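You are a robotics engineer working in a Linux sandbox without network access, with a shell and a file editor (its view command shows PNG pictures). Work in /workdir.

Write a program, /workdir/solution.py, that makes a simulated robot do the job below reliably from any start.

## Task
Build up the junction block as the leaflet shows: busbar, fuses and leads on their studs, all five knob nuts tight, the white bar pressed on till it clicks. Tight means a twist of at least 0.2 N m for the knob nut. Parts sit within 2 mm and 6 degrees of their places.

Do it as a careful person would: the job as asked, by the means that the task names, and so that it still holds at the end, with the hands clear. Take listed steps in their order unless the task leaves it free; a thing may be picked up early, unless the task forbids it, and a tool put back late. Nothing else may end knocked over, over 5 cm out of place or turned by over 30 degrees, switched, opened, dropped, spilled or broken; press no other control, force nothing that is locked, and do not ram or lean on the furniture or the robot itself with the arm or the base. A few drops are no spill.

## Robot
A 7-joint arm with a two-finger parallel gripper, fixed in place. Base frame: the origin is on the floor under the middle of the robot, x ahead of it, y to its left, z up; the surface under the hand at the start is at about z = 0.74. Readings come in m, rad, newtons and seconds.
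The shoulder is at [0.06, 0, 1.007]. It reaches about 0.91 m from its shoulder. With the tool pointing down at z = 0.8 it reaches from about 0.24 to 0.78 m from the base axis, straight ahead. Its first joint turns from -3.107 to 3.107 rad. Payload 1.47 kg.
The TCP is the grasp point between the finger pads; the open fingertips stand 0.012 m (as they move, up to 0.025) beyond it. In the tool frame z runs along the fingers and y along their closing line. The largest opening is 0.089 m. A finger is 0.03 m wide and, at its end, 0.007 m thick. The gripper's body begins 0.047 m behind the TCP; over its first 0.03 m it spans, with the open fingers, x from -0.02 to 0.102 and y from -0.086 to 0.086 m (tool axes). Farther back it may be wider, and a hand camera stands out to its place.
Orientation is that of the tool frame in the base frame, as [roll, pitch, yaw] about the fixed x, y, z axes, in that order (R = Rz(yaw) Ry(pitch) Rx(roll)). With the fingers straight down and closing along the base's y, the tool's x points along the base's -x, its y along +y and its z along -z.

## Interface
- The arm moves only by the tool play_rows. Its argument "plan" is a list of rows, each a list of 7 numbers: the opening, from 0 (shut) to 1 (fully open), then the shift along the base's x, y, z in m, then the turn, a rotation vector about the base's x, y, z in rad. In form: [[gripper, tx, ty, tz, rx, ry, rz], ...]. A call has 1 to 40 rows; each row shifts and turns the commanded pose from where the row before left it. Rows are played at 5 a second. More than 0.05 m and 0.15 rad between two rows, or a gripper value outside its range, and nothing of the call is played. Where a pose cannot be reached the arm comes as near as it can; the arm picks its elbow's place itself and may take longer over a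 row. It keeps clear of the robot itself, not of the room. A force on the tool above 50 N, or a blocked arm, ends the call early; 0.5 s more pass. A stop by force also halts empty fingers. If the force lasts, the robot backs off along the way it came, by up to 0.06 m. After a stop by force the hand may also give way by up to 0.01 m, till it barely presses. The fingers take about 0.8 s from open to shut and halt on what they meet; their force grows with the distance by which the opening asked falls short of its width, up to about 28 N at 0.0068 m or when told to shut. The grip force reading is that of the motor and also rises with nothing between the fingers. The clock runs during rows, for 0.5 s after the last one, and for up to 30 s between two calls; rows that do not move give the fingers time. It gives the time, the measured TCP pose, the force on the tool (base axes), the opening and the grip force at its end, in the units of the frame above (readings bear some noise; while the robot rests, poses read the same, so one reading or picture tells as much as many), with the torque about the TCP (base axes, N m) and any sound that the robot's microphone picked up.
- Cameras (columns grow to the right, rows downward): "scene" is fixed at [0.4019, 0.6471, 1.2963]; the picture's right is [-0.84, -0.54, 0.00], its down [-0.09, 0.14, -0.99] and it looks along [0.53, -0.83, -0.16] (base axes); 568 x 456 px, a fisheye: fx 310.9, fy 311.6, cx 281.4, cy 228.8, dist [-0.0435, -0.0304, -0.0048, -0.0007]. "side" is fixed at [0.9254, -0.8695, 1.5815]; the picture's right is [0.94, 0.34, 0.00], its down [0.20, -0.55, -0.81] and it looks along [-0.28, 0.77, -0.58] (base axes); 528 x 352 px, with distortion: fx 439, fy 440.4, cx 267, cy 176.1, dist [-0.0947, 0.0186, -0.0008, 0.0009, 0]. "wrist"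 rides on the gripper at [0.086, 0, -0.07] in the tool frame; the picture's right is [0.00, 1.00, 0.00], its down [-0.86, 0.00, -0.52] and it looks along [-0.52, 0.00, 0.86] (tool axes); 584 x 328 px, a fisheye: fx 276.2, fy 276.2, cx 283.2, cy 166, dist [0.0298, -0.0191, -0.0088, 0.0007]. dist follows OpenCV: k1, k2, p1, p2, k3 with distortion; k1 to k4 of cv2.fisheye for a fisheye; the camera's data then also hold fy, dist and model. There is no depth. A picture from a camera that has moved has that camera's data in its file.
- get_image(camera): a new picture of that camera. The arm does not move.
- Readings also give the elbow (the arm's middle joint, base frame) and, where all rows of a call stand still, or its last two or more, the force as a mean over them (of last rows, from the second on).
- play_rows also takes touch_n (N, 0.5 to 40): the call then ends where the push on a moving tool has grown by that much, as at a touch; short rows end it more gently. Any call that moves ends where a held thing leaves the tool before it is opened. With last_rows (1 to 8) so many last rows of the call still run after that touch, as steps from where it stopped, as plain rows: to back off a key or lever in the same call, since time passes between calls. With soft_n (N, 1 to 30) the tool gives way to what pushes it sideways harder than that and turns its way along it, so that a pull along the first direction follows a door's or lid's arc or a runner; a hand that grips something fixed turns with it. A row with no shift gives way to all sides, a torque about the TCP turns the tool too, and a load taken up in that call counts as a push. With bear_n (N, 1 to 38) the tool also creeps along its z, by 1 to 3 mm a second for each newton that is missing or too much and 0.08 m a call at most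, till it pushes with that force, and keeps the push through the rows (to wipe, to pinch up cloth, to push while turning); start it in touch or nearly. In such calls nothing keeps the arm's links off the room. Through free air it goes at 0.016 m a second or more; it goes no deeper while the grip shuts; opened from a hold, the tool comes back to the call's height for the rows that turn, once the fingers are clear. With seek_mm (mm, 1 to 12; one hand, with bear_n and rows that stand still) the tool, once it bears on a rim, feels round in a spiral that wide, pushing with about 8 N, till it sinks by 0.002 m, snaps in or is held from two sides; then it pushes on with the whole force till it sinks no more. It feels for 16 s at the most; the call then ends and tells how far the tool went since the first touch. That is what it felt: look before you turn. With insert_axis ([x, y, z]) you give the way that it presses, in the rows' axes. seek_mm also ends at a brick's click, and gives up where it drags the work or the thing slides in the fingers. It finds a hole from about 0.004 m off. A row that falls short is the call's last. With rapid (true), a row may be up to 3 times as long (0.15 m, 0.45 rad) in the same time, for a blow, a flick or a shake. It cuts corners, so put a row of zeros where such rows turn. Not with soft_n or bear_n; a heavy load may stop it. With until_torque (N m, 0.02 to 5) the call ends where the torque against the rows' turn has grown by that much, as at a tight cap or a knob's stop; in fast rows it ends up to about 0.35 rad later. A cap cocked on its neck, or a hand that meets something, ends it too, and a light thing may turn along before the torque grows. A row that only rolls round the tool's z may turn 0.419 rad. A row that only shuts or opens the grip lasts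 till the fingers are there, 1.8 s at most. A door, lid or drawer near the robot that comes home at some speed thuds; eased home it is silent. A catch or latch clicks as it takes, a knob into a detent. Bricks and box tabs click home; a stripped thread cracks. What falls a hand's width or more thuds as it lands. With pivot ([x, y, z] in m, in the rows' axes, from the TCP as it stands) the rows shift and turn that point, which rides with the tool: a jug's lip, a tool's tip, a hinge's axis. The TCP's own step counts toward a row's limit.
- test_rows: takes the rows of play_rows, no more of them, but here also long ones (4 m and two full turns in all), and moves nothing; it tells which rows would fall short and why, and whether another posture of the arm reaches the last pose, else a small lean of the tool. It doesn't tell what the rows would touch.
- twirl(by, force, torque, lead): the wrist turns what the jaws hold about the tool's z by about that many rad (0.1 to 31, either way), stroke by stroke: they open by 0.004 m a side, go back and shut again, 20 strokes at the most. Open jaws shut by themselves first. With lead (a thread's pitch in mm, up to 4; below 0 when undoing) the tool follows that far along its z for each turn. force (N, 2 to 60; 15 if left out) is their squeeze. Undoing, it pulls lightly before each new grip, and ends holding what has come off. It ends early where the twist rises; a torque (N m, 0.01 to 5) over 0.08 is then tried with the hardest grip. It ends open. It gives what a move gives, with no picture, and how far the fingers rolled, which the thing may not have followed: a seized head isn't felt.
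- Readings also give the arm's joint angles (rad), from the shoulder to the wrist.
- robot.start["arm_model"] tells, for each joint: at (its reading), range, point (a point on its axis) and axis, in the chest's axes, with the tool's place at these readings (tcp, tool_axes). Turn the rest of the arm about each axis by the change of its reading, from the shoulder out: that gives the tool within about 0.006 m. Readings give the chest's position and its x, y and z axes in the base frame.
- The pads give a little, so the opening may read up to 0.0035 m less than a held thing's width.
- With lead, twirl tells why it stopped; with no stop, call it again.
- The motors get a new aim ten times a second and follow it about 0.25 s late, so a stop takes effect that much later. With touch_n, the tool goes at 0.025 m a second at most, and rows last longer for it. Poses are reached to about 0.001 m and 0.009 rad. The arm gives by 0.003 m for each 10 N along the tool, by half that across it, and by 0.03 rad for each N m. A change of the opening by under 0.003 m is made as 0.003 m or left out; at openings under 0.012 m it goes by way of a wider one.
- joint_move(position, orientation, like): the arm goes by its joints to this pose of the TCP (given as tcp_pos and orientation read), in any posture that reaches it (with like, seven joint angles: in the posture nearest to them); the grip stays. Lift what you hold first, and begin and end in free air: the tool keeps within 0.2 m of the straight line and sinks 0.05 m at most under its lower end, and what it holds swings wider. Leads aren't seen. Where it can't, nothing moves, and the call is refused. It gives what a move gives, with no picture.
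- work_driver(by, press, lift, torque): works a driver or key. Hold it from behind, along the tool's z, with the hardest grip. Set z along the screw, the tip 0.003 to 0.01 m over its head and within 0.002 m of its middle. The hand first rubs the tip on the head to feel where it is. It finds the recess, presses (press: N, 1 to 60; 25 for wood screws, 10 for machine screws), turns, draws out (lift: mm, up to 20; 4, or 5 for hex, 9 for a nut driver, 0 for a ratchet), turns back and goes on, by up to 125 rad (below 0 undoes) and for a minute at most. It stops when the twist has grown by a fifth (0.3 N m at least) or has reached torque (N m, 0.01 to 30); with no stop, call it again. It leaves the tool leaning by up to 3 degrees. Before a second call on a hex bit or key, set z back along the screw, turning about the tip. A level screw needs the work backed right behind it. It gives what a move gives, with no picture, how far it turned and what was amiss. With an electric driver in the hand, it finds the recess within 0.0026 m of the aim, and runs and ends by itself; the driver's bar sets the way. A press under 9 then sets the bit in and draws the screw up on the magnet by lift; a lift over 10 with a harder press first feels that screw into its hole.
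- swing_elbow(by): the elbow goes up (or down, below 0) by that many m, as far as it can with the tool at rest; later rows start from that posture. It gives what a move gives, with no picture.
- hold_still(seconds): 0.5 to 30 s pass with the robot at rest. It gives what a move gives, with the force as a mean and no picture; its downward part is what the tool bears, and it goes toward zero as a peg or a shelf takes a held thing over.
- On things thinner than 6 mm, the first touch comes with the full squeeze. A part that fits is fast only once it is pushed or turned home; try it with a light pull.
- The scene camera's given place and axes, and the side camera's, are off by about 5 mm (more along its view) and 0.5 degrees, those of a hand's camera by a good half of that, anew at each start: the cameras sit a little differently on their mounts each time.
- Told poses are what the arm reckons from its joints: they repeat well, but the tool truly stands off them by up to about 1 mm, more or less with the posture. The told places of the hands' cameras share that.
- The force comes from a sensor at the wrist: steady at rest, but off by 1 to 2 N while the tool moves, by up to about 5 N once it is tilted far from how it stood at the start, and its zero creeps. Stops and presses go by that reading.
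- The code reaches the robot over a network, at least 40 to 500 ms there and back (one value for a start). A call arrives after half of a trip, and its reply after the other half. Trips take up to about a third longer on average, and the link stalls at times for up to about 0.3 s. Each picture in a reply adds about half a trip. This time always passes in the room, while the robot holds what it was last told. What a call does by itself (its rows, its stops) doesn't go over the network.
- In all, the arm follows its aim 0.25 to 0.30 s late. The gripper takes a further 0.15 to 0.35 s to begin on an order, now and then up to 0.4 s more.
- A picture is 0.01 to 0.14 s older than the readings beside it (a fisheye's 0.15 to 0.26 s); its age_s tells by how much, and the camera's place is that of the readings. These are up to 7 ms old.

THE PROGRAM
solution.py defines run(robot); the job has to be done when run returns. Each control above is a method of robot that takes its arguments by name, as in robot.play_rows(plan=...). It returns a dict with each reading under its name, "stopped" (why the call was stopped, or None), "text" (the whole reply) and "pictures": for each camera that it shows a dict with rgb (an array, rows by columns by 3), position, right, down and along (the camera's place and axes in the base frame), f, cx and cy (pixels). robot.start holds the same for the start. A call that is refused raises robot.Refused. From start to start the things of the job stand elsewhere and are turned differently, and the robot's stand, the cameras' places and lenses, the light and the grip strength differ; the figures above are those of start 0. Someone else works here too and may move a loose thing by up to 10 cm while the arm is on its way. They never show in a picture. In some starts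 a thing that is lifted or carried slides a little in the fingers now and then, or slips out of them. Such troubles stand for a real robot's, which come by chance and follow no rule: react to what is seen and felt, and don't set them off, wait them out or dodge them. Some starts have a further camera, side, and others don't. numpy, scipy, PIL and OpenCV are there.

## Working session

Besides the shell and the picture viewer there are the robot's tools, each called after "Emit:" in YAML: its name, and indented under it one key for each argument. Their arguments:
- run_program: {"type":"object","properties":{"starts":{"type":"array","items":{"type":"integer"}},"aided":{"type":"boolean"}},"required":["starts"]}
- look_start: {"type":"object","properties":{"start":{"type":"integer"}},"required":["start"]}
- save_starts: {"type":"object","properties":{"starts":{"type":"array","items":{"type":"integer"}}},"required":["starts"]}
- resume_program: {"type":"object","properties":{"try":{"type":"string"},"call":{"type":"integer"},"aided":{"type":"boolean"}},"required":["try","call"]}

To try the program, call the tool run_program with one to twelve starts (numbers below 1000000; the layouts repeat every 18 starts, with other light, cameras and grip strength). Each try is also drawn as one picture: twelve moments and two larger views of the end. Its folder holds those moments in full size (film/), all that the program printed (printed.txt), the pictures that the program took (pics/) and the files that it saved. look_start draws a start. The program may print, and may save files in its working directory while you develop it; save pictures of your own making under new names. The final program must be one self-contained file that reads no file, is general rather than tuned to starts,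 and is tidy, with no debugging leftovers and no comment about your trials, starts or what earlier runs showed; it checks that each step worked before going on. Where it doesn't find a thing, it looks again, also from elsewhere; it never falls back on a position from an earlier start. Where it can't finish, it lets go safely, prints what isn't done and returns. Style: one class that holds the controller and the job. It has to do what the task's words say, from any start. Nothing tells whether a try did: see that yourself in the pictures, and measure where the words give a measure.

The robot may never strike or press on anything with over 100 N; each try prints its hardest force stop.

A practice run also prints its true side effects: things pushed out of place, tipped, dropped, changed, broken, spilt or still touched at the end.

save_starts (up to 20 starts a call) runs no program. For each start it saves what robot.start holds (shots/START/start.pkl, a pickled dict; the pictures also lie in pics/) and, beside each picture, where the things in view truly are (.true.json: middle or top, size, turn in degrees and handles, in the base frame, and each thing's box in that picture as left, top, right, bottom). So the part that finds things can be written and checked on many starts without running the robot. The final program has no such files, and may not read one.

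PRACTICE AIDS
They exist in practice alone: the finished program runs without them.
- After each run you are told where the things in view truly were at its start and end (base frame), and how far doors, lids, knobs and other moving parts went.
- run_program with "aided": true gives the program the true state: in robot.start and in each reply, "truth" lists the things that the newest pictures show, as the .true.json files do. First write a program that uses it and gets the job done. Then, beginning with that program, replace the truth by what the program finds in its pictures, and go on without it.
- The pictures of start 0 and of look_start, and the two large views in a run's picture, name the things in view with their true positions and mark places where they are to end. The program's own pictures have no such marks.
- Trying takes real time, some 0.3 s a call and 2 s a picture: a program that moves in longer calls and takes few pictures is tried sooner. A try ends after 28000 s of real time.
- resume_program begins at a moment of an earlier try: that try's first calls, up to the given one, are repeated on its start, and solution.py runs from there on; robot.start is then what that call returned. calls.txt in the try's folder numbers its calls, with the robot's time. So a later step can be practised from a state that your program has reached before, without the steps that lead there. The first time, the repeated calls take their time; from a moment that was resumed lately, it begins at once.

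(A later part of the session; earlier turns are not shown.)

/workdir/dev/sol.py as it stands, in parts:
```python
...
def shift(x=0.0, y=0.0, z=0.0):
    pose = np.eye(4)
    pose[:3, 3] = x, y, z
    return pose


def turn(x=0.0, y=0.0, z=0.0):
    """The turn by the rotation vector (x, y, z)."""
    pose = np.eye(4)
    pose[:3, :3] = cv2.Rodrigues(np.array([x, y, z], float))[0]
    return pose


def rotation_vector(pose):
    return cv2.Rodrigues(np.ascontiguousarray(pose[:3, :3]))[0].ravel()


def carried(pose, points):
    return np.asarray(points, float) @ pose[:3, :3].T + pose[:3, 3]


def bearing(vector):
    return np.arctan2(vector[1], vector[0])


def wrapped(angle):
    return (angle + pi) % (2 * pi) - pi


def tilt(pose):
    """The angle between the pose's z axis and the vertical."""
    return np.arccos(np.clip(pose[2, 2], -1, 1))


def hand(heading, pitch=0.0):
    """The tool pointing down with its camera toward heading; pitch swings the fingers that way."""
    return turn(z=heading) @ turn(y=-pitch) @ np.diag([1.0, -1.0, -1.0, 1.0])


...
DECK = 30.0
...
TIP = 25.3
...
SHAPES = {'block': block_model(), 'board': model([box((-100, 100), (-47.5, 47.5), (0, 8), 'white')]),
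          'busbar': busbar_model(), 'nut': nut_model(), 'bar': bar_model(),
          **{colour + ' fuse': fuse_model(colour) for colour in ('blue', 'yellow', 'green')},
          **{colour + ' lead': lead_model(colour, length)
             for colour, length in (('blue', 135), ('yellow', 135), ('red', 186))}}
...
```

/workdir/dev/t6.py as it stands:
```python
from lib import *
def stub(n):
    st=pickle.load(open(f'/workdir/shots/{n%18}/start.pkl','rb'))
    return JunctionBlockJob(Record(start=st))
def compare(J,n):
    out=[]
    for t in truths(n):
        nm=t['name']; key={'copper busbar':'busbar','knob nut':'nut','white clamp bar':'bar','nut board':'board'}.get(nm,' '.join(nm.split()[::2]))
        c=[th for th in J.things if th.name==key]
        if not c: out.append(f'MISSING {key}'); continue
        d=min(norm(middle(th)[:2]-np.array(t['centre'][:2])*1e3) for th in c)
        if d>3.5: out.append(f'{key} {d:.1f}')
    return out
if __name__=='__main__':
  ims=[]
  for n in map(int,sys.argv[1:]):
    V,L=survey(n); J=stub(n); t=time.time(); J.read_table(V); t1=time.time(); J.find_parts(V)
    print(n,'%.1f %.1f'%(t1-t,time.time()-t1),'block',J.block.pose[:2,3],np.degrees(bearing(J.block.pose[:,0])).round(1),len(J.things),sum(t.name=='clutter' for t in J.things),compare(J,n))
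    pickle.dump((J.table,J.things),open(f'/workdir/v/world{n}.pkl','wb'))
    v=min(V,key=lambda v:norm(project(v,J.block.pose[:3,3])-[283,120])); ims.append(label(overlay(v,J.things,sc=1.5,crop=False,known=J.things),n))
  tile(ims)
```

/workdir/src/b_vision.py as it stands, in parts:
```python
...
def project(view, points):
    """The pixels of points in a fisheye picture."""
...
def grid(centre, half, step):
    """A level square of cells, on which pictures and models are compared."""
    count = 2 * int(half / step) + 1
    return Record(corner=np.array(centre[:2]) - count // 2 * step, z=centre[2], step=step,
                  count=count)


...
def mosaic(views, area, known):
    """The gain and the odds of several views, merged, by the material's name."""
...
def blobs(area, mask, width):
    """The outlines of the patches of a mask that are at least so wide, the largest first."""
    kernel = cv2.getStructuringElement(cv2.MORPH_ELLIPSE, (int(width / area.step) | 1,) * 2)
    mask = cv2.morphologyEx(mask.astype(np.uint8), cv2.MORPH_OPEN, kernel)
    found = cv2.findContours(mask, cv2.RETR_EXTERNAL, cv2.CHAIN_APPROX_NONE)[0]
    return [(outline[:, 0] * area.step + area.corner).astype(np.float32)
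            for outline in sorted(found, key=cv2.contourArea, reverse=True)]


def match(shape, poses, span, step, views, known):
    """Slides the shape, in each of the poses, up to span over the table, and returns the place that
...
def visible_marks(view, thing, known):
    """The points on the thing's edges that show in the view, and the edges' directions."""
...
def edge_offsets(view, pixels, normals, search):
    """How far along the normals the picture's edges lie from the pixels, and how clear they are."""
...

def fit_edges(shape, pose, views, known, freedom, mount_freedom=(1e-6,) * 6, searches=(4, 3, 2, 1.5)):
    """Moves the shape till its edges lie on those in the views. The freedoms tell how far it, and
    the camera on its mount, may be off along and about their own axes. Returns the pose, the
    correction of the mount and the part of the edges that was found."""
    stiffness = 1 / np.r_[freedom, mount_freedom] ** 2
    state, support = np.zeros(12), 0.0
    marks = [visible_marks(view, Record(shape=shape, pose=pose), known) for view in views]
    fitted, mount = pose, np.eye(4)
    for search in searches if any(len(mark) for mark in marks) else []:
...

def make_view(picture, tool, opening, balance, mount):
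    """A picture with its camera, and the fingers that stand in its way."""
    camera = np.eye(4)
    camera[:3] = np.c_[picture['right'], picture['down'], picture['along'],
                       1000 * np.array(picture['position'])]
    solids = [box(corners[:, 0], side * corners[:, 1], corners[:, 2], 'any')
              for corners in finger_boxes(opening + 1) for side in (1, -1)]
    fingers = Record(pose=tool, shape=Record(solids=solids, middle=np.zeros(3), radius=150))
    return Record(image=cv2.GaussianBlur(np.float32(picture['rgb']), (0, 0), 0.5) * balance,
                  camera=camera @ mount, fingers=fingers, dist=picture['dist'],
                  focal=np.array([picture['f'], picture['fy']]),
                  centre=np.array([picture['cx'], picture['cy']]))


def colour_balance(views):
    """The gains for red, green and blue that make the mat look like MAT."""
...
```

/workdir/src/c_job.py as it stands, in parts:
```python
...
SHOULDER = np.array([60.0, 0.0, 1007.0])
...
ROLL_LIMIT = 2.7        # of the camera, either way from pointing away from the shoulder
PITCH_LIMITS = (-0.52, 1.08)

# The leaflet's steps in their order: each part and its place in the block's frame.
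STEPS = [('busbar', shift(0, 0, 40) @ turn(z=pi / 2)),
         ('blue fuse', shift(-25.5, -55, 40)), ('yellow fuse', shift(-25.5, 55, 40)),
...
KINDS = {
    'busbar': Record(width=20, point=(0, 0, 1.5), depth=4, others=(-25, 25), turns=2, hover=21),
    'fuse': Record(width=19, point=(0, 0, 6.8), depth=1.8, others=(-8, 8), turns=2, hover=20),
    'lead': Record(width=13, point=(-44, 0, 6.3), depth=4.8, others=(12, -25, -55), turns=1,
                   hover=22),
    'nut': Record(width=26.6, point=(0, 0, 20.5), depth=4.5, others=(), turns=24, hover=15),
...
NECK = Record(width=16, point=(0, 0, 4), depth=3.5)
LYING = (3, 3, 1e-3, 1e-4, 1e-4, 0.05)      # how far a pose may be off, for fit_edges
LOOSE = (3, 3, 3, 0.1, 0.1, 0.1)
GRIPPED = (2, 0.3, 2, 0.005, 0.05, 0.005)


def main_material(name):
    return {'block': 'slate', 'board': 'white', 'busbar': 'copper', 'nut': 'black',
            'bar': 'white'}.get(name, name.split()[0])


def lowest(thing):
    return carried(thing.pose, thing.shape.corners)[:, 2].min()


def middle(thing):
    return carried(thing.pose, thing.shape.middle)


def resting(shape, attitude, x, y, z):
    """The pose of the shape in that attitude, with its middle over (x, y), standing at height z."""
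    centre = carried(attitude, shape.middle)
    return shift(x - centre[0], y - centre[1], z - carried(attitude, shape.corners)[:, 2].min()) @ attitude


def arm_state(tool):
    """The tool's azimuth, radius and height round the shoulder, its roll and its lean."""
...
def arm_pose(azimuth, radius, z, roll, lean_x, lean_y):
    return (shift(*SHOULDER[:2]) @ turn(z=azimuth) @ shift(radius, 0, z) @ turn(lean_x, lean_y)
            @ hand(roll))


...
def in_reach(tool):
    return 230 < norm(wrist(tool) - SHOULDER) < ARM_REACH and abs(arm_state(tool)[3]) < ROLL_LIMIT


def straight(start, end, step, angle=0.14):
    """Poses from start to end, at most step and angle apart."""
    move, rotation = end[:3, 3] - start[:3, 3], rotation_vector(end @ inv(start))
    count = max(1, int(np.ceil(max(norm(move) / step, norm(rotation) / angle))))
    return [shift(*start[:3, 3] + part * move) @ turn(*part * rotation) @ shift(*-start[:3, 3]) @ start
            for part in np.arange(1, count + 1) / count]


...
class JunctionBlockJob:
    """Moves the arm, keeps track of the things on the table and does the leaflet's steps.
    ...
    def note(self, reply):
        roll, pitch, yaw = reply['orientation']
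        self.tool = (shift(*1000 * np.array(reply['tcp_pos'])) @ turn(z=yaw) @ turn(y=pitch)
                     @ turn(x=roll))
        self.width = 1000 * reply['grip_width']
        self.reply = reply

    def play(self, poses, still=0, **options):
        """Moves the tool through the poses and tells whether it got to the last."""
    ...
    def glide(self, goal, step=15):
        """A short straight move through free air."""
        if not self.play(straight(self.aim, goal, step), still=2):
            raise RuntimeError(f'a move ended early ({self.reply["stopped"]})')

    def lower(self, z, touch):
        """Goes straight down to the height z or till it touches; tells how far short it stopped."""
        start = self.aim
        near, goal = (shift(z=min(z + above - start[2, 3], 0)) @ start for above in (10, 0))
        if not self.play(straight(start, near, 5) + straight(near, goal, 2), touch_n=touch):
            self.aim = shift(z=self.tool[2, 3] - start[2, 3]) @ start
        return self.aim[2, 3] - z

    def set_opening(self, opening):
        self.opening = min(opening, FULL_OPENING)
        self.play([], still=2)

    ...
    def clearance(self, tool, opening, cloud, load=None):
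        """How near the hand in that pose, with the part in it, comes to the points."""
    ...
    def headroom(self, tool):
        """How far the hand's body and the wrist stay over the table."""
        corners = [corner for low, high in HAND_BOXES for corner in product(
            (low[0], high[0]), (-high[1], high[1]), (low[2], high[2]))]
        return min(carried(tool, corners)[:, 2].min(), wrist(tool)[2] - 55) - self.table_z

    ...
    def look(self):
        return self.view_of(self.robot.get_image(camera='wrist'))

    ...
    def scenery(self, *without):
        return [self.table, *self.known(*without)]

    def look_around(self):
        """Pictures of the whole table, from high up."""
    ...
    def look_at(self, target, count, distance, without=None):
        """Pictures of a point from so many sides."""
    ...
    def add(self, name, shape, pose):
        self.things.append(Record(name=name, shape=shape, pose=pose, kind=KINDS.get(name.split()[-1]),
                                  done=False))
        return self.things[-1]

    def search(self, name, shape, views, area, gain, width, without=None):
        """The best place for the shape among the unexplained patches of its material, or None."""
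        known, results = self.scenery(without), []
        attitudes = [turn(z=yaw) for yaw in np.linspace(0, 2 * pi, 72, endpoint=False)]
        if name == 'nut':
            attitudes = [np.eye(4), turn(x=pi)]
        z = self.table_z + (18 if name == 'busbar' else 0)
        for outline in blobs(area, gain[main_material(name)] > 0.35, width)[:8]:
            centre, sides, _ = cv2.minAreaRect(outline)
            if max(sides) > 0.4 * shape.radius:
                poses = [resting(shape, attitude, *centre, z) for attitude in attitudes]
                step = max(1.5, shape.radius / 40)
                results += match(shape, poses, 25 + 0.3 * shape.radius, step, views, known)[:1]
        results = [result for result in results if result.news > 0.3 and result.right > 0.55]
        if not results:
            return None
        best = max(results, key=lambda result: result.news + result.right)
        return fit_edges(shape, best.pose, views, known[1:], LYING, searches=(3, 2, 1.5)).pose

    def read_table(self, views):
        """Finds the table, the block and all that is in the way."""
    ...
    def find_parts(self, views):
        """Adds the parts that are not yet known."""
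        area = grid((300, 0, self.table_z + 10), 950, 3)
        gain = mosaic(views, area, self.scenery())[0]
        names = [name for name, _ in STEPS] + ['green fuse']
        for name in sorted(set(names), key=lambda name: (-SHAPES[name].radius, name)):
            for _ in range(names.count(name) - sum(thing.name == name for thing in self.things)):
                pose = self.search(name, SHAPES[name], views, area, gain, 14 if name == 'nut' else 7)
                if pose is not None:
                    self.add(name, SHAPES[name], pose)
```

View /workdir/v/a.png

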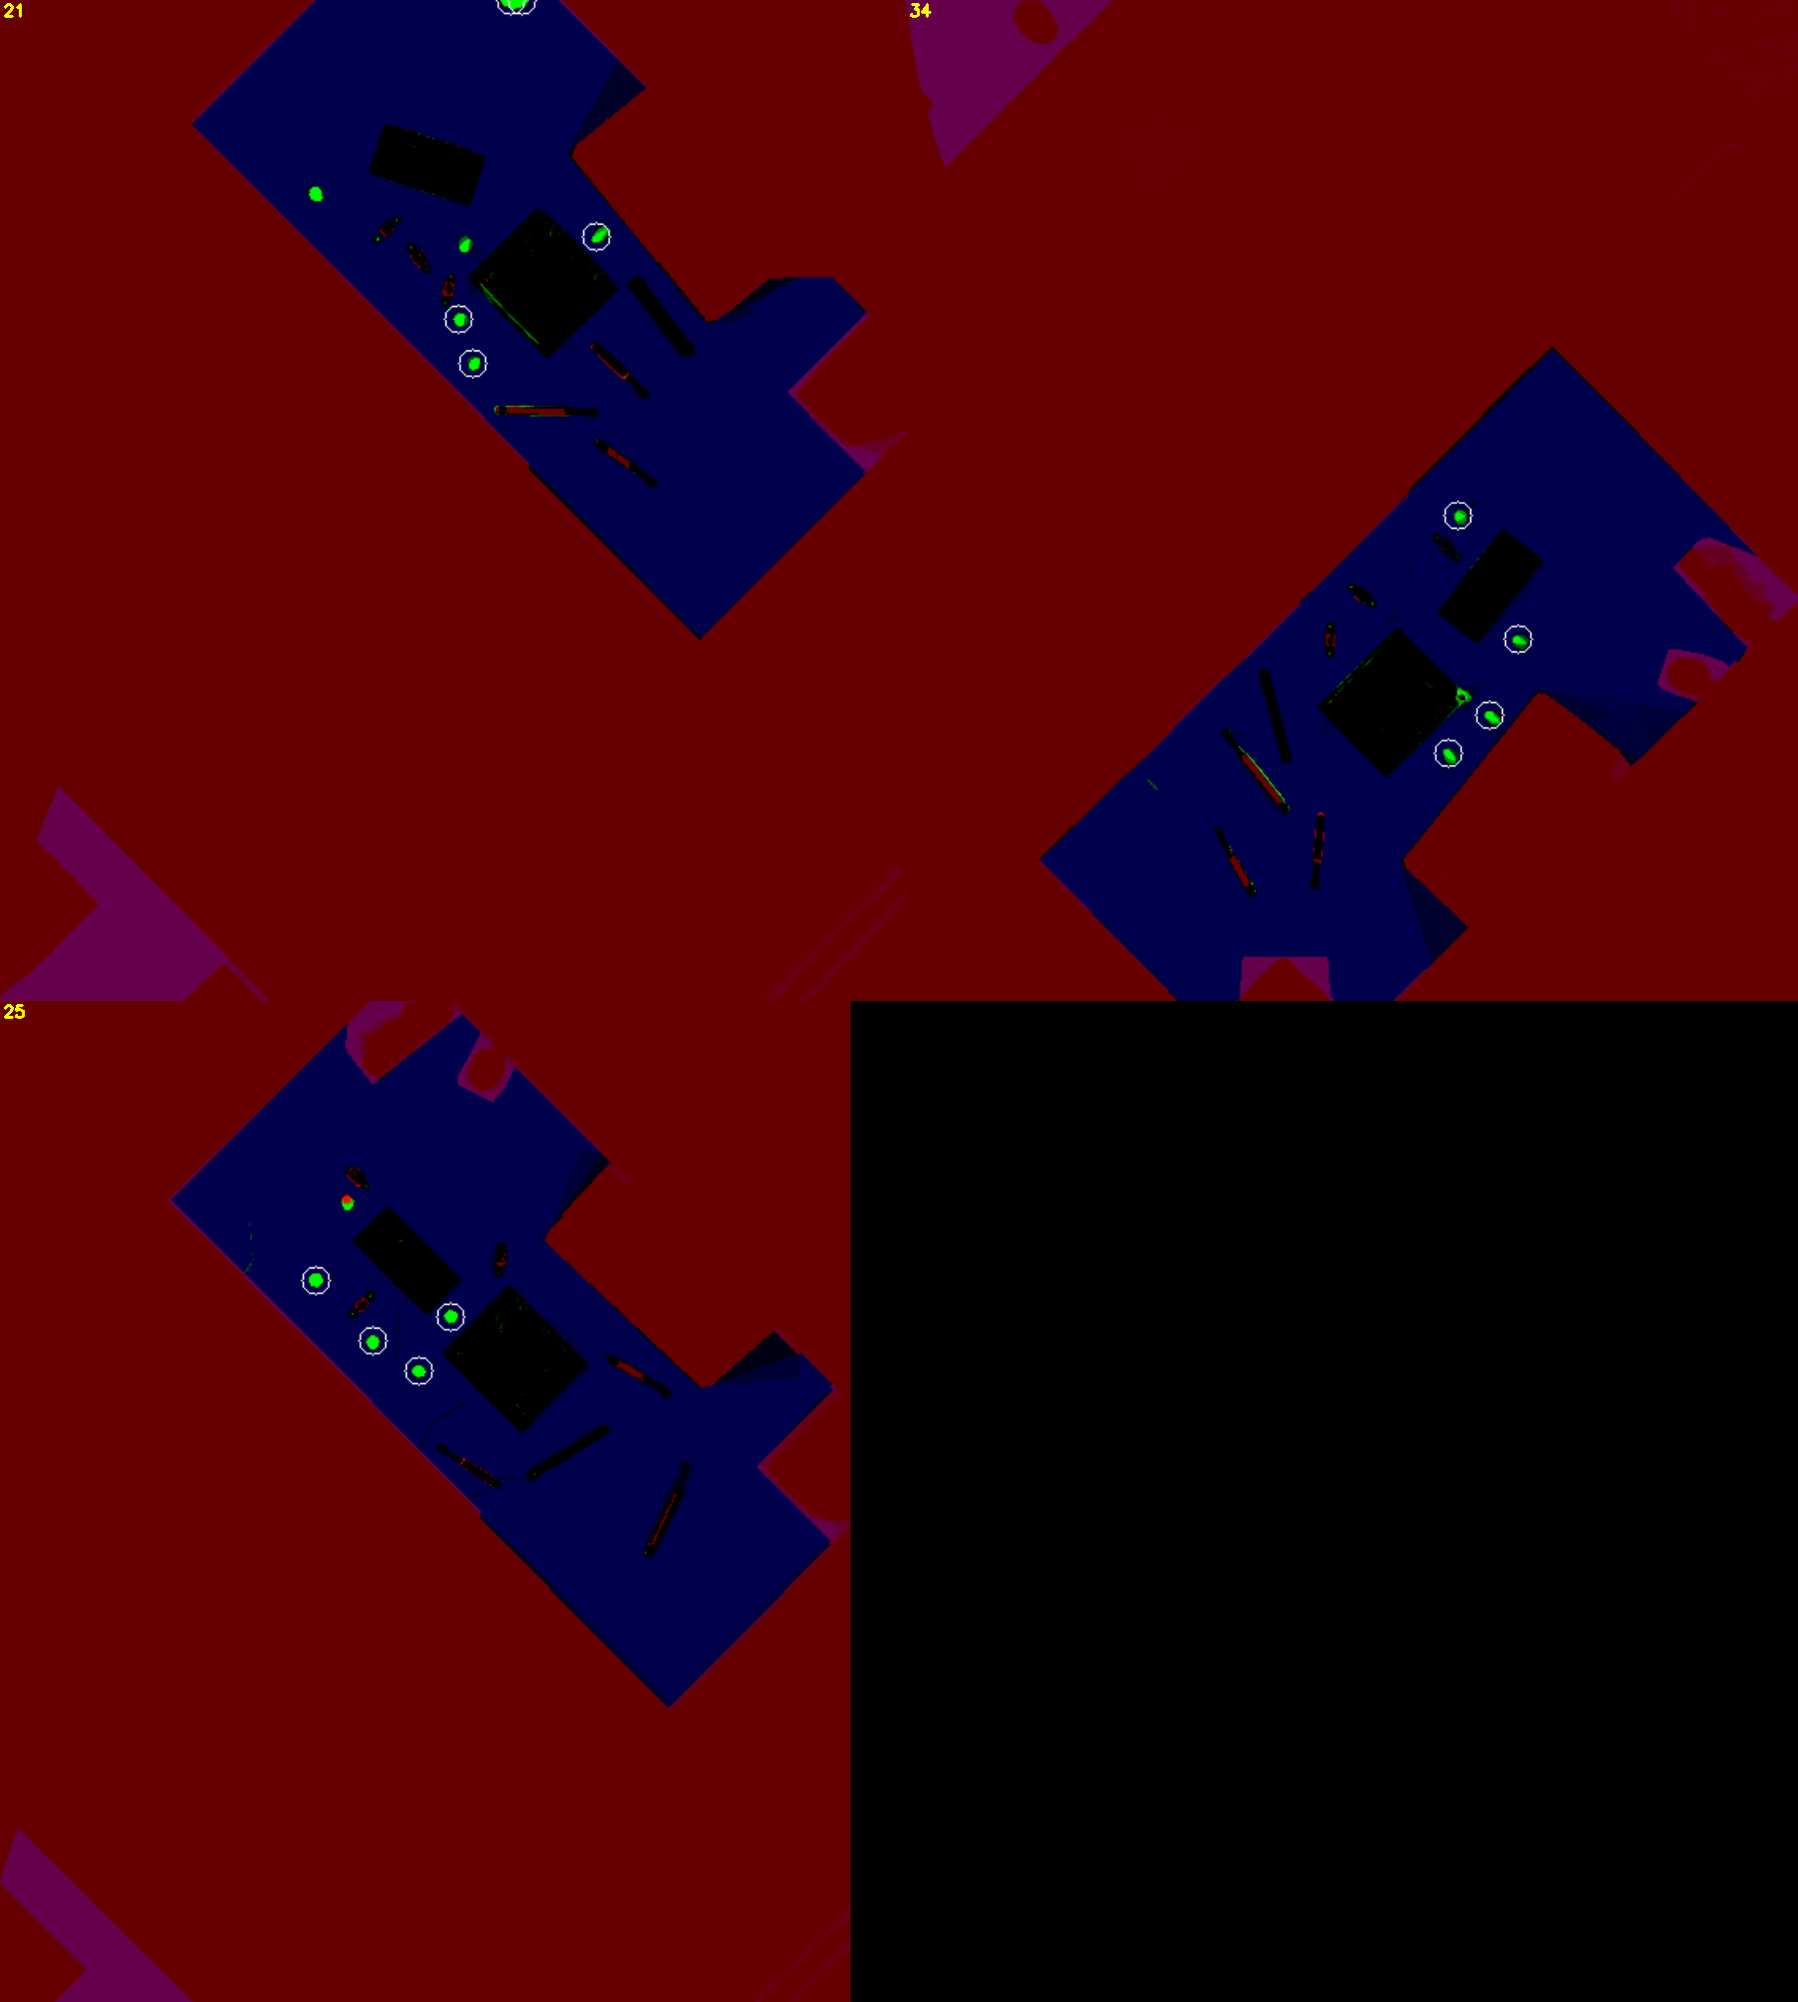

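```bash
cd /workdir/src && python - <<'EOF'
s=open('b_vision.py').read()
s=s.replace("""    mask = cv2.morphologyEx(mask.astype(np.uint8), cv2.MORPH_OPEN, kernel)
""","""    mask = cv2.morphologyEx(mask.astype(np.uint8), cv2.MORPH_CLOSE, np.ones((3, 3)))
    mask = cv2.morphologyEx(mask, cv2.MORPH_OPEN, kernel)
""")
a=s.index("def fit_edges"); b=s.index("def make_view")
s=s[:a]+'''def fit_edges(shape, pose, views, known, freedom, axes=None, mount_freedom=(1e-6,) * 6,
              searches=(4, 3, 2, 1.5)):
    """Moves the shape till its edges lie on those in the views. The freedoms tell how far it may
    be off along and about the axes, and how far the camera may be off on its mount. Returns the
    pose, the correction of the mount and the part of the edges that was found."""
    axes = shift(*carried(pose, shape.middle)) if axes is None else axes
    stiffness = 1 / np.r_[freedom, mount_freedom] ** 2
    sights = [(view, visible_marks(view, Record(shape=shape, pose=pose), known)) for view in views]
    sights = [(view, marks) for view, marks in sights if len(marks)]
    state, fit = np.zeros(12), Record(pose=pose, mount=np.eye(4), support=0.0)
    for search in searches if sights else []:
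        rows = []
        for view, marks in sights:
            view = Record(**{**vars(view), 'camera': view.camera @ fit.mount})
            points = carried(fit.pose, marks[:, :3])
            pixels = project(view, points)
            motion = np.dstack([project(view, points + 0.1 * axis) - pixels for axis in np.eye(3)]) * 10
            normals = np.einsum('nij,nj->ni', motion, marks[:, 3:] @ fit.pose[:3, :3].T)[:, ::-1] * [-1, 1]
            normals /= norm(normals, axis=1, keepdims=True) + 1e-12
            pull = np.einsum('ni,nij->nj', normals, motion)
            levers = [sign * part @ frame[:3, :3] for frame, sign in ((axes, 1), (view.camera, -1))
                      for part in (pull, np.cross(points - frame[:3, 3], pull))]
            rows.append(np.column_stack([*levers, *edge_offsets(view, pixels, normals, search)]))
        rows = np.vstack(rows)
        lever, offsets, clarity, change = rows[:, :12], rows[:, 12], rows[:, 13], np.zeros(12)
        for _ in range(6):
            weight = clarity / (1 + ((offsets - lever @ change) / (0.3 * search)) ** 2) ** 2
            change = np.linalg.solve(lever.T @ (lever * weight[:, None]) + np.diag(stiffness),
                                     lever.T @ (weight * offsets) - stiffness * state)
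        state += change
        fit = Record(pose=axes @ shift(*state[:3]) @ turn(*state[3:6]) @ inv(axes) @ pose,
                     mount=shift(*state[6:9]) @ turn(*state[9:]),
                     support=np.mean(clarity * (abs(offsets - lever @ change) < 0.7)))
    return fit


'''+s[b:]
open('b_vision.py','w').write(s)
s=open('c_job.py').read()
s=s.replace("""        for outline in blobs(area, gain[main_material(name)] > 0.35, width)[:8]:
            centre, sides, _ = cv2.minAreaRect(outline)
            if max(sides) > 0.4 * shape.radius:
""","""        mask = sum(gain[material].clip(0) for material in telling_materials(name)) > 0.35
        for outline in blobs(area, mask, width)[:10]:
            centre, sides, _ = cv2.minAreaRect(outline)
            if max(sides) > 0.4 * shape.radius and norm(centre - SHOULDER[:2]) < 930:
""")
a=s.index("def main_material"); b=s.index("def lowest")
s=s[:a]+'''def telling_materials(name):
    return {'block': ['slate'], 'board': ['white'], 'busbar': ['copper'], 'bar': ['white'],
            'nut': ['black', 'brass']}.get(name, name.split()[:1])


'''+s[b:]
s=s.replace("14 if name == 'nut' else 7)","12 if name == 'nut' else 7)")
s=s.replace("""GRIPPED = (2, 0.3, 2, 0.005, 0.05, 0.005)
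""","""SETTLED = (0.5, 0.5, 1e-3, 1e-4, 1e-4, 0.002)
GRIPPED = (0.6, 0.2, 0.3, 0.003, 0.01, 0.003)
SLIPPED = (3, 0.2, 3, 0.01, 0.1, 0.01)
""")
s+='''    def calibrate(self):
        """Measures the block from all sides, and with it how the camera sits on its mount."""
        block = self.block
        views = self.look_at(carried(block.pose, (-50, 0, 40)), 4, 210, block)
        fit = fit_edges(block.shape, block.pose, views, self.known(block), (5, 5, 3, *LYING[3:]),
                        mount_freedom=(3, 3, 3, 0.01, 0.01, 0.01), searches=(10, 7, 5, 3, 2, 1.5))
        if fit.support < 0.3:
            raise RuntimeError('the block could not be measured')
        block.pose = fit.pose
        self.opening = 0
        deck = block.pose @ shift(-45, 0, DECK + TIP) @ hand(0)
        if not self.travel(shift(z=35) @ deck) or self.lower(deck[2, 3] - 8, 3) < 1:
            raise RuntimeError('the height of the block could not be felt')
        self.play([], still=5, bear_n=3)
        self.aim = shift(z=self.tool[2, 3] - self.aim[2, 3]) @ self.aim
        self.table_z = self.tool[2, 3] - TIP - DECK
        self.glide(shift(z=45) @ self.aim)
        for thing in self.scenery():
            thing.pose[2, 3] = self.table_z
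        for view in views:
            view.camera = view.camera @ fit.mount
        refit = fit_edges(block.shape, block.pose, views, self.known(block), LYING,
                          mount_freedom=(2, 2, 2, 0.005, 0.005, 0.005))
        block.pose, self.mount = refit.pose, fit.mount @ refit.mount

    def take_stock(self):
        """Finds everything on the table."""
        views = self.look_around()
        self.balance = colour_balance(views)
        for view in views:
            view.image *= self.balance
        self.read_table(views)
        self.calibrate()
        for view in views:
            view.camera = view.camera @ self.mount
        for thing in self.things:
            if thing.name in ('board', 'leaflet'):
                thing.pose = fit_edges(thing.shape, thing.pose, views, self.known(thing), LYING).pose
        self.find_parts(views)

    def identify(self, part, views):
        """Works out how the part lies near its known place; tells whether it is there."""
        shape, centre, known = part.shape, middle(part), self.scenery(part)
        cloud = self.cloud(part)
        distance = norm(cloud[:, :2] - centre[:2], axis=1)
        heights = {round(cloud[distance < reach, 2].max(initial=self.table_z) - self.table_z)
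                   for reach in (0, 5, 10, 18)} | ({18} if part.name == 'busbar' else set())
        if part.name == 'nut':
            attitudes = [np.eye(4), turn(x=pi)] + [
                turn(z=yaw) @ turn(y=lean) for yaw in np.arange(16) * pi / 8 for lean in (1.23, pi / 2)]
        else:
            attitudes = [turn(z=bearing(part.pose[:, 0]) + yaw + half)
                         for yaw in np.arange(-0.2, 0.21, 0.05) for half in (0, pi)[:3 - part.kind.turns]]
        poses = [resting(shape, attitude, *centre[:2], self.table_z + height)
                 for attitude in attitudes for height in heights]
        step = max(0.8, shape.radius / 70)
        fits = []
        for guess in match(shape, poses, 16, step, views, known)[:4]:
            pose = match(shape, [guess.pose], 4, step, views, known)[0].pose
            for freedom, doubt in ((LYING, 0), (LOOSE, 0.08)):
                fit = fit_edges(shape, pose, views, known[1:], freedom)
                fit.fill = match(shape, [fit.pose], step, step, views, known)[0]
                fit.merit = fit.support + fit.fill.right - doubt
                fits.append(fit)
        for fit in fits:
            fit.merit += fit.fill.score / max(max(other.fill.score for other in fits), 1e-9)
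        best = max(fits, key=lambda fit: fit.merit, default=None)
        trace('identify', part.name, best, fits, self)
        if best is None or best.fill.right < 0.7 or best.fill.news < 0.15 or best.support < 0.25:
            return False
        part.pose = best.pose
        return True

    def locate(self, part):
        """Measures the part from close by. If it is gone, looks for it farther and farther off."""
        for scope in ('near', 'wide', 'all', None):
            views = self.look_at(middle(part), 2, 150 + 0.4 * part.shape.radius, part)
            if self.identify(part, views):
                return
            area = grid((*middle(part)[:2], self.table_z + 10), 220, 2)
            if scope == 'wide':
                views = self.look_at(middle(part), 3, 320, part)
            elif scope == 'all':
                views, area = self.look_around(), grid((300, 0, self.table_z + 10), 950, 3)
            if scope:
                gain = mosaic(views, area, self.scenery(part))[0]
                pose = self.search(part.name, part.shape, views, area, gain, 7, part)
                part.pose = part.pose if pose is None else pose
        self.things = self.known(part)
        raise RuntimeError('it was not found')

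    def inspect(self, view):
        """Measures how the held part sits in the jaws."""
        part, pads = self.held, self.tool @ shift(z=TIP - 5)

        def fitted(move, freedom):
            return fit_edges(part.shape, pads @ move @ inv(pads) @ self.tool @ part.grip, [view], [],
                             freedom, pads)

        best = fitted(np.eye(4), GRIPPED)
        loose = fitted(np.eye(4), SLIPPED)
        trace('inspect', part, best, loose, self)
        if best.support < 0.4 or loose.support > best.support + 0.08:
            fits = [fitted(shift(x, 0, z) @ turn(y=pitch), SLIPPED)
                    for x, z, pitch in product((-8, -4, 0, 4, 8), (0, 4), (-0.2, 0, 0.2))]
            slipped = max(fits, key=lambda fit: fit.support)
            trace('slipped', part, best, slipped, self)
            if slipped.support > best.support + 0.08:
                best = slipped
        part.grip = inv(self.tool) @ best.pose

    # ---------------------------------------------------------------------------------- gripping

    def grasps(self, part, tiers=4):
        """The hand's poses for taking the part that are in reach and clear, the best first.

        Tier 0 holds those that bring the part on: to its place, or a lying nut a quarter turn
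        toward upright. The others only serve to move it to where one of those can be had.
        """
        kind, pose, cloud = part.kind, part.pose, self.cloud(part)
        pitches = (0, 0.3, -0.3, 0.55, 0.8, 1.0)
        if part.name != 'nut':
            headings = bearing(pose[:, 0]) + np.array([0, pi])
            choices = [(int(pitch != 0 or along != 0 or (kind.turns == 1 and heading != headings[0]))
                        + (abs(pitch) > 0.6) + 2 * (skew != 0), kind, along, 0, heading, pitch, skew)
                       for along, heading, pitch, skew in product(
                           (0, *kind.others), headings, pitches, (0, -0.3, 0.3, -0.6, 0.6))]
        elif tilt(pose) < 0.6:
            choices = [(int(pitch != 0 or aside != 0) + (abs(pitch) > 0.6), kind, 0, aside, heading, pitch, 0)
                       for aside, heading, pitch in product((0, -7, 7), np.arange(24) * pi / 12, pitches)]
        elif tilt(pose) > 2.3:
            choices = [(int(pitch != PITCH_LIMITS[0]) + (abs(pitch) > 0.6), NECK, 0, aside, heading, pitch, 0)
                       for aside, heading, pitch in product((-4, -9), np.arange(24) * pi / 12,
                                                            (PITCH_LIMITS[0], *pitches))]
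        else:
            rising = max(PITCH_LIMITS[1] - 0.05 - tilt(pose), PITCH_LIMITS[0])
            choices = [(int(pitch != rising or half != 0) + (abs(pitch) > 0.6) + 2 * (skew != 0), kind, 0, 0,
                        bearing(pose[:, 2]) + half, pitch, skew)
                       for half, pitch, skew in product((0, pi), (rising, *pitches), (0, -0.4, 0.4))]
        floor = lowest(part) + 1.3
        if part.name == 'busbar':
            floor -= 4 if floor > self.table_z + 16 else 0.8
        for tier in range(tiers):
            found = []
            for _, hold, along, aside, heading, pitch, skew in (c for c in choices if c[0] == tier):
                point = carried(pose, np.add(hold.point, (along, 0, 0)))
                x = aside - 12 * max(np.sin(pitch), 0)
                square = shift(*point) @ hand(heading, pitch) @ shift(-x, 0, hold.depth - TIP)
                tips = carried(square, [(-15, 0, TIP), (15, 0, TIP)])[:, 2].min()
                square = shift(z=max(floor - tips, 0)) @ square
                tool = shift(*point) @ turn(z=skew) @ shift(*-point) @ square
                grip = inv(square) @ pose
                if not in_reach(tool) or self.headroom(tool) < 8:
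                    continue
                for gap in (6, 3):
                    opening = (hold.width + 2 * gap) / np.cos(skew) + 30 * abs(np.tan(skew))
                    swung = Record(shape=part.shape, grip=grip) if skew else None
                    room = self.clearance(tool, opening, cloud, swung)
                    if room > 1.2:
                        cost = (max(6 - room, 0) + 6 - gap + 3 * abs(pitch) + 10 * abs(skew) + abs(along) / 30
                                + 0.3 * abs(arm_state(tool)[3] - 0.7 * arm_state(self.aim)[3]))
                        found.append(Record(tool=tool, grip=grip, opening=opening, width=hold.width,
                                            cost=cost))
                        break
            yield from sorted(found, key=lambda grasp: grasp.cost)

    def pick(self, part):
        """Takes the part up from where it was measured."""
        for grasp in self.grasps(part):
            self.opening = grasp.opening
            if self.travel(shift(z=35) @ grasp.tool, grasp.tool):
                break
        else:
            raise RuntimeError('it cannot be gripped where it lies')
        view, known = self.look(), self.scenery(part)
        fit = fit_edges(part.shape, part.pose, [view], known[1:], (1, 1, *LYING[2:5], 0.02))
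        fill = match(part.shape, [fit.pose], 1, 1, [view], known)
        trace('hover', part, fit, fill, grasp, self)
        if not fill or fill[0].right < 0.7 or fit.support < 0.2:
            raise RuntimeError('it is no longer where it was')
        tool, part.pose = fit.pose @ inv(part.pose) @ grasp.tool, fit.pose
        self.play(straight(self.aim, shift(z=30) @ tool, 10))
        short = self.lower(tool[2, 3], 4)
        if short > 2.5:
            raise RuntimeError('a finger met something on the way down')
        if short > 0:
            self.play([shift(z=0.7) @ self.aim])
        self.set_opening(0)
        trace('gripped', part, short, self)
        if abs(self.width - grasp.width) > 2.5:
            raise RuntimeError('the jaws did not close on it')
        part.grip = inv(shift(z=self.aim[2, 3] - tool[2, 3]) @ tool) @ tool @ grasp.grip
        self.held = part
        self.glide(shift(z=35) @ self.aim)
        self.inspect(self.look())

    def release(self):
        """Opens the jaws and lifts them off."""
        if self.held:
            self.held.pose, self.held = self.tool @ self.held.grip, None
        self.set_opening(self.width + 8)
        self.glide(shift(z=40) @ self.aim)

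    def resting_pitch(self, part):
        """The pitch of the hand at which the held part would stay as it is set down."""
        if part.name == 'nut':
            upright = np.arctan2(part.grip[0, 2], -part.grip[2, 2])
            pitches = wrapped(upright + np.array([0, -pi / 2, pi / 2, pi]))
        else:
            pitches = wrapped(np.arctan2(part.grip[2, 0], part.grip[0, 0]) + np.array([0, pi]))
        beyond = abs(pitches.clip(*PITCH_LIMITS) - pitches)
        return pitches.clip(*PITCH_LIMITS)[np.argmin(np.maximum(beyond, 0.3))]

    def free_spots(self, part):
        """The hand's poses that set the held part down where it can be taken up well."""
        pitch, cloud = self.resting_pitch(part), self.cloud()
        spots = []
        for azimuth, radius in product(np.arange(-1.5, 1.51, 0.07), np.arange(380, 650, 35)):
            spot = arm_pose(azimuth, radius, self.table_z, 0, 0, 0)[:3, 3]
            inside = (self.table.shape.high - abs(carried(inv(self.table.pose), spot)))[:2].min()
            room = min(norm(cloud[:, :2] - spot[:2], axis=1).min(), inside - 0.7 * part.shape.radius)
            if room > 45:
                spots.append((norm(spot[:2] - self.aim[:2, 3]) + 5 * max(110 - room, 0), azimuth, spot))
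        rolls = sorted(np.arange(-2.5, 2.6, 0.25), key=lambda roll: abs(abs(roll) - 1.5)
                       if abs(pitch) > 0.4 else abs(roll - 0.5 * arm_state(self.aim)[3]))
        for tiers, (_, azimuth, spot), roll in product((1, 2), sorted(spots, key=lambda s: s[0])[:40], rolls):
            pose = resting(part.shape, hand(azimuth + roll, pitch) @ part.grip, *spot)
            tool = pose @ inv(part.grip)
            if (in_reach(tool) and self.headroom(tool) > 8
                    and self.clearance(tool, self.width + 10, cloud, part) > 18
                    and next(self.grasps(Record(**{**vars(part), 'pose': pose}), tiers), None)):
                yield tool

    def put_down(self):
        """Sets the held part down on a free patch of the table."""
        part = self.held
        for tool in self.free_spots(part):
            if not self.travel(shift(z=35) @ tool, tool):
                continue
            short = self.lower(tool[2, 3] - 6, 3)
            trace('down', part, short, self)
            if short < 12:
                return self.release()
            self.glide(shift(z=35) @ self.aim)
        raise RuntimeError('there is no room to set it down')

    # -------------------------------------------------------------------------------- assembling

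    def seat_poses(self, part, place):
        """The hand's poses that bring the held part to its place, the best first."""
        cloud, turns = self.cloud(), part.kind.turns
        if part.name == 'nut' and (abs(carried(part.grip, part.kind.point)[0]) > 1.5
                                   or part.grip[2, 2] > -np.cos(0.05)):
            return []
        wanted = 2.5 if part.name == 'nut' else 0
        tools = [place @ turn(z=2 * pi * k / turns) @ inv(part.grip) for k in range(turns)]
        tools = [tool for tool in tools if tilt(tool) > pi - 0.2 and in_reach(tool)]
        tools.sort(key=lambda tool: abs(arm_state(tool)[3] - wanted))
        return [tool for tool in tools[:3]
                if self.clearance(shift(z=3.5) @ tool, self.width + 6, cloud) > 0.5]

    def thread_on(self, part, place):
        """Lowers the held part onto its studs or pins; tells whether its grip allowed that."""
        hover, first_touch = part.kind.hover, {'nut': 9.5, 'bar': 7.5}.get(part.name, 3.5)
        tools = self.seat_poses(part, place)
        if not any(self.travel(shift(z=hover) @ tool, tool) for tool in tools):
            return False
        for nudge in ((0, 0), (0, 0), (0.9, 0), (-0.9, 0), (0, 0.9), (0, -0.9)):
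            view = self.look()
            self.inspect(view)
            part.pose = self.tool @ part.grip
            block = fit_edges(self.block.shape, self.block.pose, [view], self.known(self.block), SETTLED,
                              searches=(2, 1.5))
            target = block.pose @ inv(self.block.pose) @ place @ shift(*nudge)
            tool = min(self.seat_poses(part, target), key=lambda tool: norm(tool - self.aim), default=None)
            if tool is None or norm(rotation_vector(tool @ inv(self.aim))) > 0.5:
                return False
            self.play(straight(self.aim, shift(z=hover - 2) @ tool, 10))
            short = self.lower(tool[2, 3] - 1, 4) - 1
            trace('thread', part, short, block, target, self)
            if short < first_touch:
                return True
            self.glide(shift(z=hover) @ tool)
        return False

    def screw_down(self, place):
        """Runs the nut down its stud in long strokes, then tightens it."""
        nut, stud = self.held, shift(*place[:2, 3])
        travel = (self.aim @ nut.grip)[2, 3] - place[2, 3]
        strokes = int((travel - 0.8) / THREAD * 2 * pi / STROKE)
        for stroke in range(strokes):
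            steps = np.linspace(0, STROKE, 13)[1:]
            if stroke:
                self.set_opening(self.width + 8)
                centred = shift(*stud[:2, 3] - self.aim[:2, 3]) @ self.aim
                self.play([centred])
                self.play([centred @ turn(z=-angle) for angle in steps])
                self.set_opening(0)
            down = [self.aim @ turn(z=angle) @ shift(z=THREAD * angle / 2 / pi) for angle in steps]
            turned = self.play(down, until_torque=0.15, **({} if stroke else {'bear_n': 4}))
            self.aim = shift(z=self.tool[2, 3] - self.aim[2, 3]) @ self.aim if not stroke else self.aim
            trace('stroke', stroke, turned, place, self)
            if not turned:
                break
        self.held = None
        nut.pose = place
        for _ in range(3):
            self.note(self.robot.twirl(by=12, force=15, lead=THREAD, torque=0.3))
            self.aim, self.opening = self.tool, self.width
            trace('twirl', place, self)
            if 'torque asked for' in self.reply['text']:
                break
        else:
            raise RuntimeError('it did not come tight')
        self.glide(shift(z=40) @ self.aim)

    def press_home(self, place):
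        """Presses the held bar down till it clicks."""
        for force in (22, 30, 38):
            self.play([], still=8, bear_n=force)
            self.aim = shift(z=self.tool[2, 3] - self.aim[2, 3]) @ self.aim
            trace('press', force, place, self)
            if 'snap' in self.reply['text'] or 'click' in self.reply['text']:
                return self.release()
        raise RuntimeError('it did not click')

    def is_seated(self, part, place):
        """Looks whether the part sits in its place."""
        view, known = self.look(), self.scenery(part)
        fit = fit_edges(part.shape, place, [view], known[1:], LYING)
        fill = match(part.shape, [fit.pose], 1, 1, [view], known)
        error = inv(place) @ fit.pose
        trace('seated', part, fit, fill, error, self)
        return (bool(fill) and fill[0].right > 0.65 and fit.support > 0.2 and norm(error[:3, 3]) < 1.8
                and (part.name == 'nut' or abs(bearing(error[:, 0])) < 0.05))

    def next_part(self, name):
        """The loose part of that name that is easiest to take."""
        for _ in range(2):
            parts = [thing for thing in self.things if thing.name == name and not thing.done]
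            if parts:
                return min(parts, key=lambda part: norm(middle(part) - self.block.pose[:3, 3])
                           + 300 * (tilt(part.pose) > 1))
            self.find_parts(self.look_around())
        raise RuntimeError('it was not found')

    def install(self, name, seat):
        """Puts one part in its place."""
        place, part, setback = self.block.pose @ seat, None, None
        for _ in range(12):
            try:
                if not any(part is thing for thing in self.things):
                    part = self.next_part(name)
                self.locate(part)
                self.pick(part)
                if not self.thread_on(part, place):
                    self.put_down()
                    continue
                if name == 'nut':
                    self.screw_down(place)
                elif name == 'bar':
                    self.press_home(place)
                else:
                    self.release()
                if not self.is_seated(part, place):
                    raise RuntimeError('it does not sit in its place')
                part.pose, part.done = place, True
                return
            except RuntimeError as error:
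                setback = error
                print(f'{name}: {error}')
                self.let_go()
        raise RuntimeError(f'{name}: {setback}')

    def let_go(self):
        """Frees the hand after a setback."""
        if self.held and self.width < 0.5 * NECK.width:
            self.held.pose, self.held = self.tool @ self.held.grip, None
        if self.held:
            self.lower(self.table_z + TIP, 3)
        self.release()

    def run(self):
        try:
            self.take_stock()
            while self.to_do:
                self.install(*self.to_do[0])
                self.to_do.pop(0)
        except (RuntimeError, self.robot.Refused) as error:
            print(f'Stopped: {error}. Not done:', ', '.join(name for name, _ in self.to_do))
        else:
            print('The junction block is built up.')
        self.play(straight(self.aim, shift(z=60) @ self.aim, 30))


def run(robot):
    JunctionBlockJob(robot).run()
'''
s=s.replace("PITCH_LIMITS = (-0.52, 1.08)\n","PITCH_LIMITS = (-0.52, 1.08)\nTHREAD = 1.25           # the studs' pitch\nSTROKE = 4.9            # one turn of the wrist on a nut\n")
s=s.replace("""        self.things.append(Record(name=name, shape=shape, pose=pose, kind=KINDS.get(name.split()[-1]),
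                                  done=False))""","""        self.things.append(Record(name=name, shape=shape, pose=pose, kind=KINDS.get(name.split()[-1]),
                                  grip=None, done=False))""")
open('c_job.py','w').write(s)
EOF
cat > z_dev.py <<'EOF'


# ---- development only
import pickle, time, traceback, sys, zlib
np.set_printoptions(precision=2, suppress=True, linewidth=200)
LOG = []
TRACE = []
OUT = [None]


def say(*a):
    OUT[0].write(' '.join(str(x) for x in a) + '\n'); OUT[0].flush()


def p6(T):
    return f'[{T[0,3]:.1f} {T[1,3]:.1f} {T[2,3]:.1f} | {np.degrees(rotation_vector(T)).round(1)}]'


def trace(tag, *a):
    J = a[-1]; r = J.reply; head = f'#{len(LOG)} t={r["t"]:.0f} {tag}'
    F = f'F={np.round(r.get("mean force", r["ft_force"]), 1)} Tz={r["ft_torque"][2]:.2f} w={J.width:.1f}'
    if tag == 'identify':
        b = a[1]
        say(head, a[0], 'none' if b is None else f'at {carried(b.pose, SHAPES[a[0]].middle).round(1)} yaw {np.degrees(bearing(b.pose[:,0])):.0f} tilt {np.degrees(tilt(b.pose)):.1f} sup {b.support:.2f} right {b.fill.right:.2f} news {b.fill.news:.2f}',
            [(int(np.degrees(tilt(f.pose))), round(float(f.merit), 2)) for f in a[2]])
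        if b is not None: TRACE.append((len(LOG), tag, a[0], b.pose))
    elif tag in ('inspect', 'slipped'):
        part = a[0]; pads = J.tool @ shift(z=TIP - 5)
        d = [p6(inv(pads) @ f.pose @ inv(J.tool @ part.grip) @ pads) + f' {f.support:.2f}' for f in a[1:3]]
        say(head, *d, f'w={J.width:.1f}'); TRACE.append((len(LOG), tag, part.name, a[2].pose))
    elif tag == 'hover':
        part, fit, fill, g = a[:4]
        say(head, (carried(fit.pose, part.shape.middle) - middle(part)).round(2), f'sup {fit.support:.2f} right {fill[0].right if fill else -1:.2f} cost {g.cost:.1f} state {arm_state(g.tool)} q7 {r["joint angles"][6]}')
        TRACE.append((len(LOG), tag, part.name, fit.pose))
    elif tag in ('gripped', 'down'):
        say(head, f'short {a[1]:.1f}', F, arm_state(J.aim) if tag == 'down' else '')
    elif tag == 'thread':
        part, short, block, target = a[:4]
        say(head, f'short {short:.1f} block {(block.pose - J.block.pose)[:2, 3]} sup {block.support:.2f} off {((J.tool @ part.grip) - target)[:3, 3]}', F)
    elif tag == 'seated':
        part, fit, fill, error = a[:4]
        say(head, part.name, p6(error), f'sup {fit.support:.2f} right {fill[0].right if fill else -1:.2f}'); TRACE.append((len(LOG), tag, part.name, fit.pose))
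    elif tag in ('stroke', 'twirl', 'press'):
        extra = [l for l in r['text'].split('\n') if l.startswith(('heard', 'fingers', 'strokes'))]
        say(head, *a[:-2], (J.tool - a[-2])[:3, 3], F, (r['stopped'] or '')[:70], extra)
    else:
        say(head, *a[:-1])


class Recorder:
    def __init__(s, robot):
        s.robot = robot; s.start = robot.start; s.Refused = robot.Refused

    def __getattr__(s, name):
        def call(**k):
            r = getattr(s.robot, name)(**k)
            LOG.append((name, k, r))
            if name != 'test_rows' and name != 'get_image':
                odd = [l for l in r['text'].split('\n') if l.startswith('heard')]
                if odd or (r['stopped'] and 'as much as was asked' not in r['stopped']):
                    say(f'#{len(LOG)} t={r["t"]:.0f} !!', name, (r['stopped'] or '')[:160], odd, r['tcp_pos'], r['grip_width'])
            elif name == 'test_rows' and 'would fall short' in r:
                say(f'#{len(LOG)} test_rows', str(r['would fall short'])[:200])
            return r
        return call


def run(robot):
    import builtins
    OUT[0] = open('trace.txt', 'w')
    globals()['print'] = lambda *a: (say(f'#{len(LOG)} PRINT', *a), builtins.print(*a))
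    t = time.process_time()
    job = JunctionBlockJob(Recorder(robot))
    try:
        job.run()
    except Exception:
        say(traceback.format_exc()); builtins.print(traceback.format_exc()[-600:])
    finally:
        say('cpu', time.process_time() - t, 'table', job.table_z, 'mount', p6(job.mount), 'block', job.block and p6(job.block.pose))
        pickle.dump(dict(start=robot.start, log=LOG, trace=TRACE, mount=job.mount, balance=job.balance), open('log.pkl', 'wb'))
EOF
cd /workdir && cat > dev/mk.sh <<'EOF'
#!/bin/bash
cat /workdir/src/[a-z]_*.py > /workdir/solution.py && python -m py_compile /workdir/solution.py && wc -l /workdir/solution.py
EOF
dev/mk.sh
cd dev && export OPENBLAS_NUM_THREADS=1 && python -c "import lib" && (python t6.py 18 21 25 > /tmp/o1 2>&1 & python t6.py 31 34 33 > /tmp/o2 2>&1; wait; cat /tmp/o1 /tmp/o2)
```

```text
1308 /workdir/solution.py
18 11.3 11.2 block [634.13 280.51] 45.4 19 3 ['blue lead 4.0']
21 10.9 11.2 block [ 601.87 -456.07] -44.8 17 1 ['busbar 4.3', 'yellow lead 5.1', 'blue lead 4.0', 'nut 4.0', 'bar 6.3']
25 9.6 10.6 block [ 594.89 -314.26] -45.2 19 3 ['yellow fuse 3.5', 'blue fuse 4.1', 'red lead 4.6', 'blue lead 4.0', 'nut 3.6']
31 11.2 11.9 block [ 664.93 -243.03] -45.0 19 3 ['red lead 5.5', 'yellow lead 4.6', 'nut 3.9', 'bar 3.5']
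34 11.2 9.3 block [492.17 423.03] 45.0 18 3 ['busbar 6.0', 'red lead 4.9', 'yellow lead 7.7', 'blue lead 6.9', 'nut 73.2', 'nut 4.8', 'nut 3.7']
33 10.0 9.2 block [ 599.62 -388.71] -45.0 19 3 ['yellow fuse 4.2', 'red lead 4.0', 'yellow lead 4.9', 'blue lead 5.0', 'nut 4.3', 'nut 7.5', 'nut 4.1', 'nut 8.7', 'bar 4.0', 'green fuse 3.8']
```

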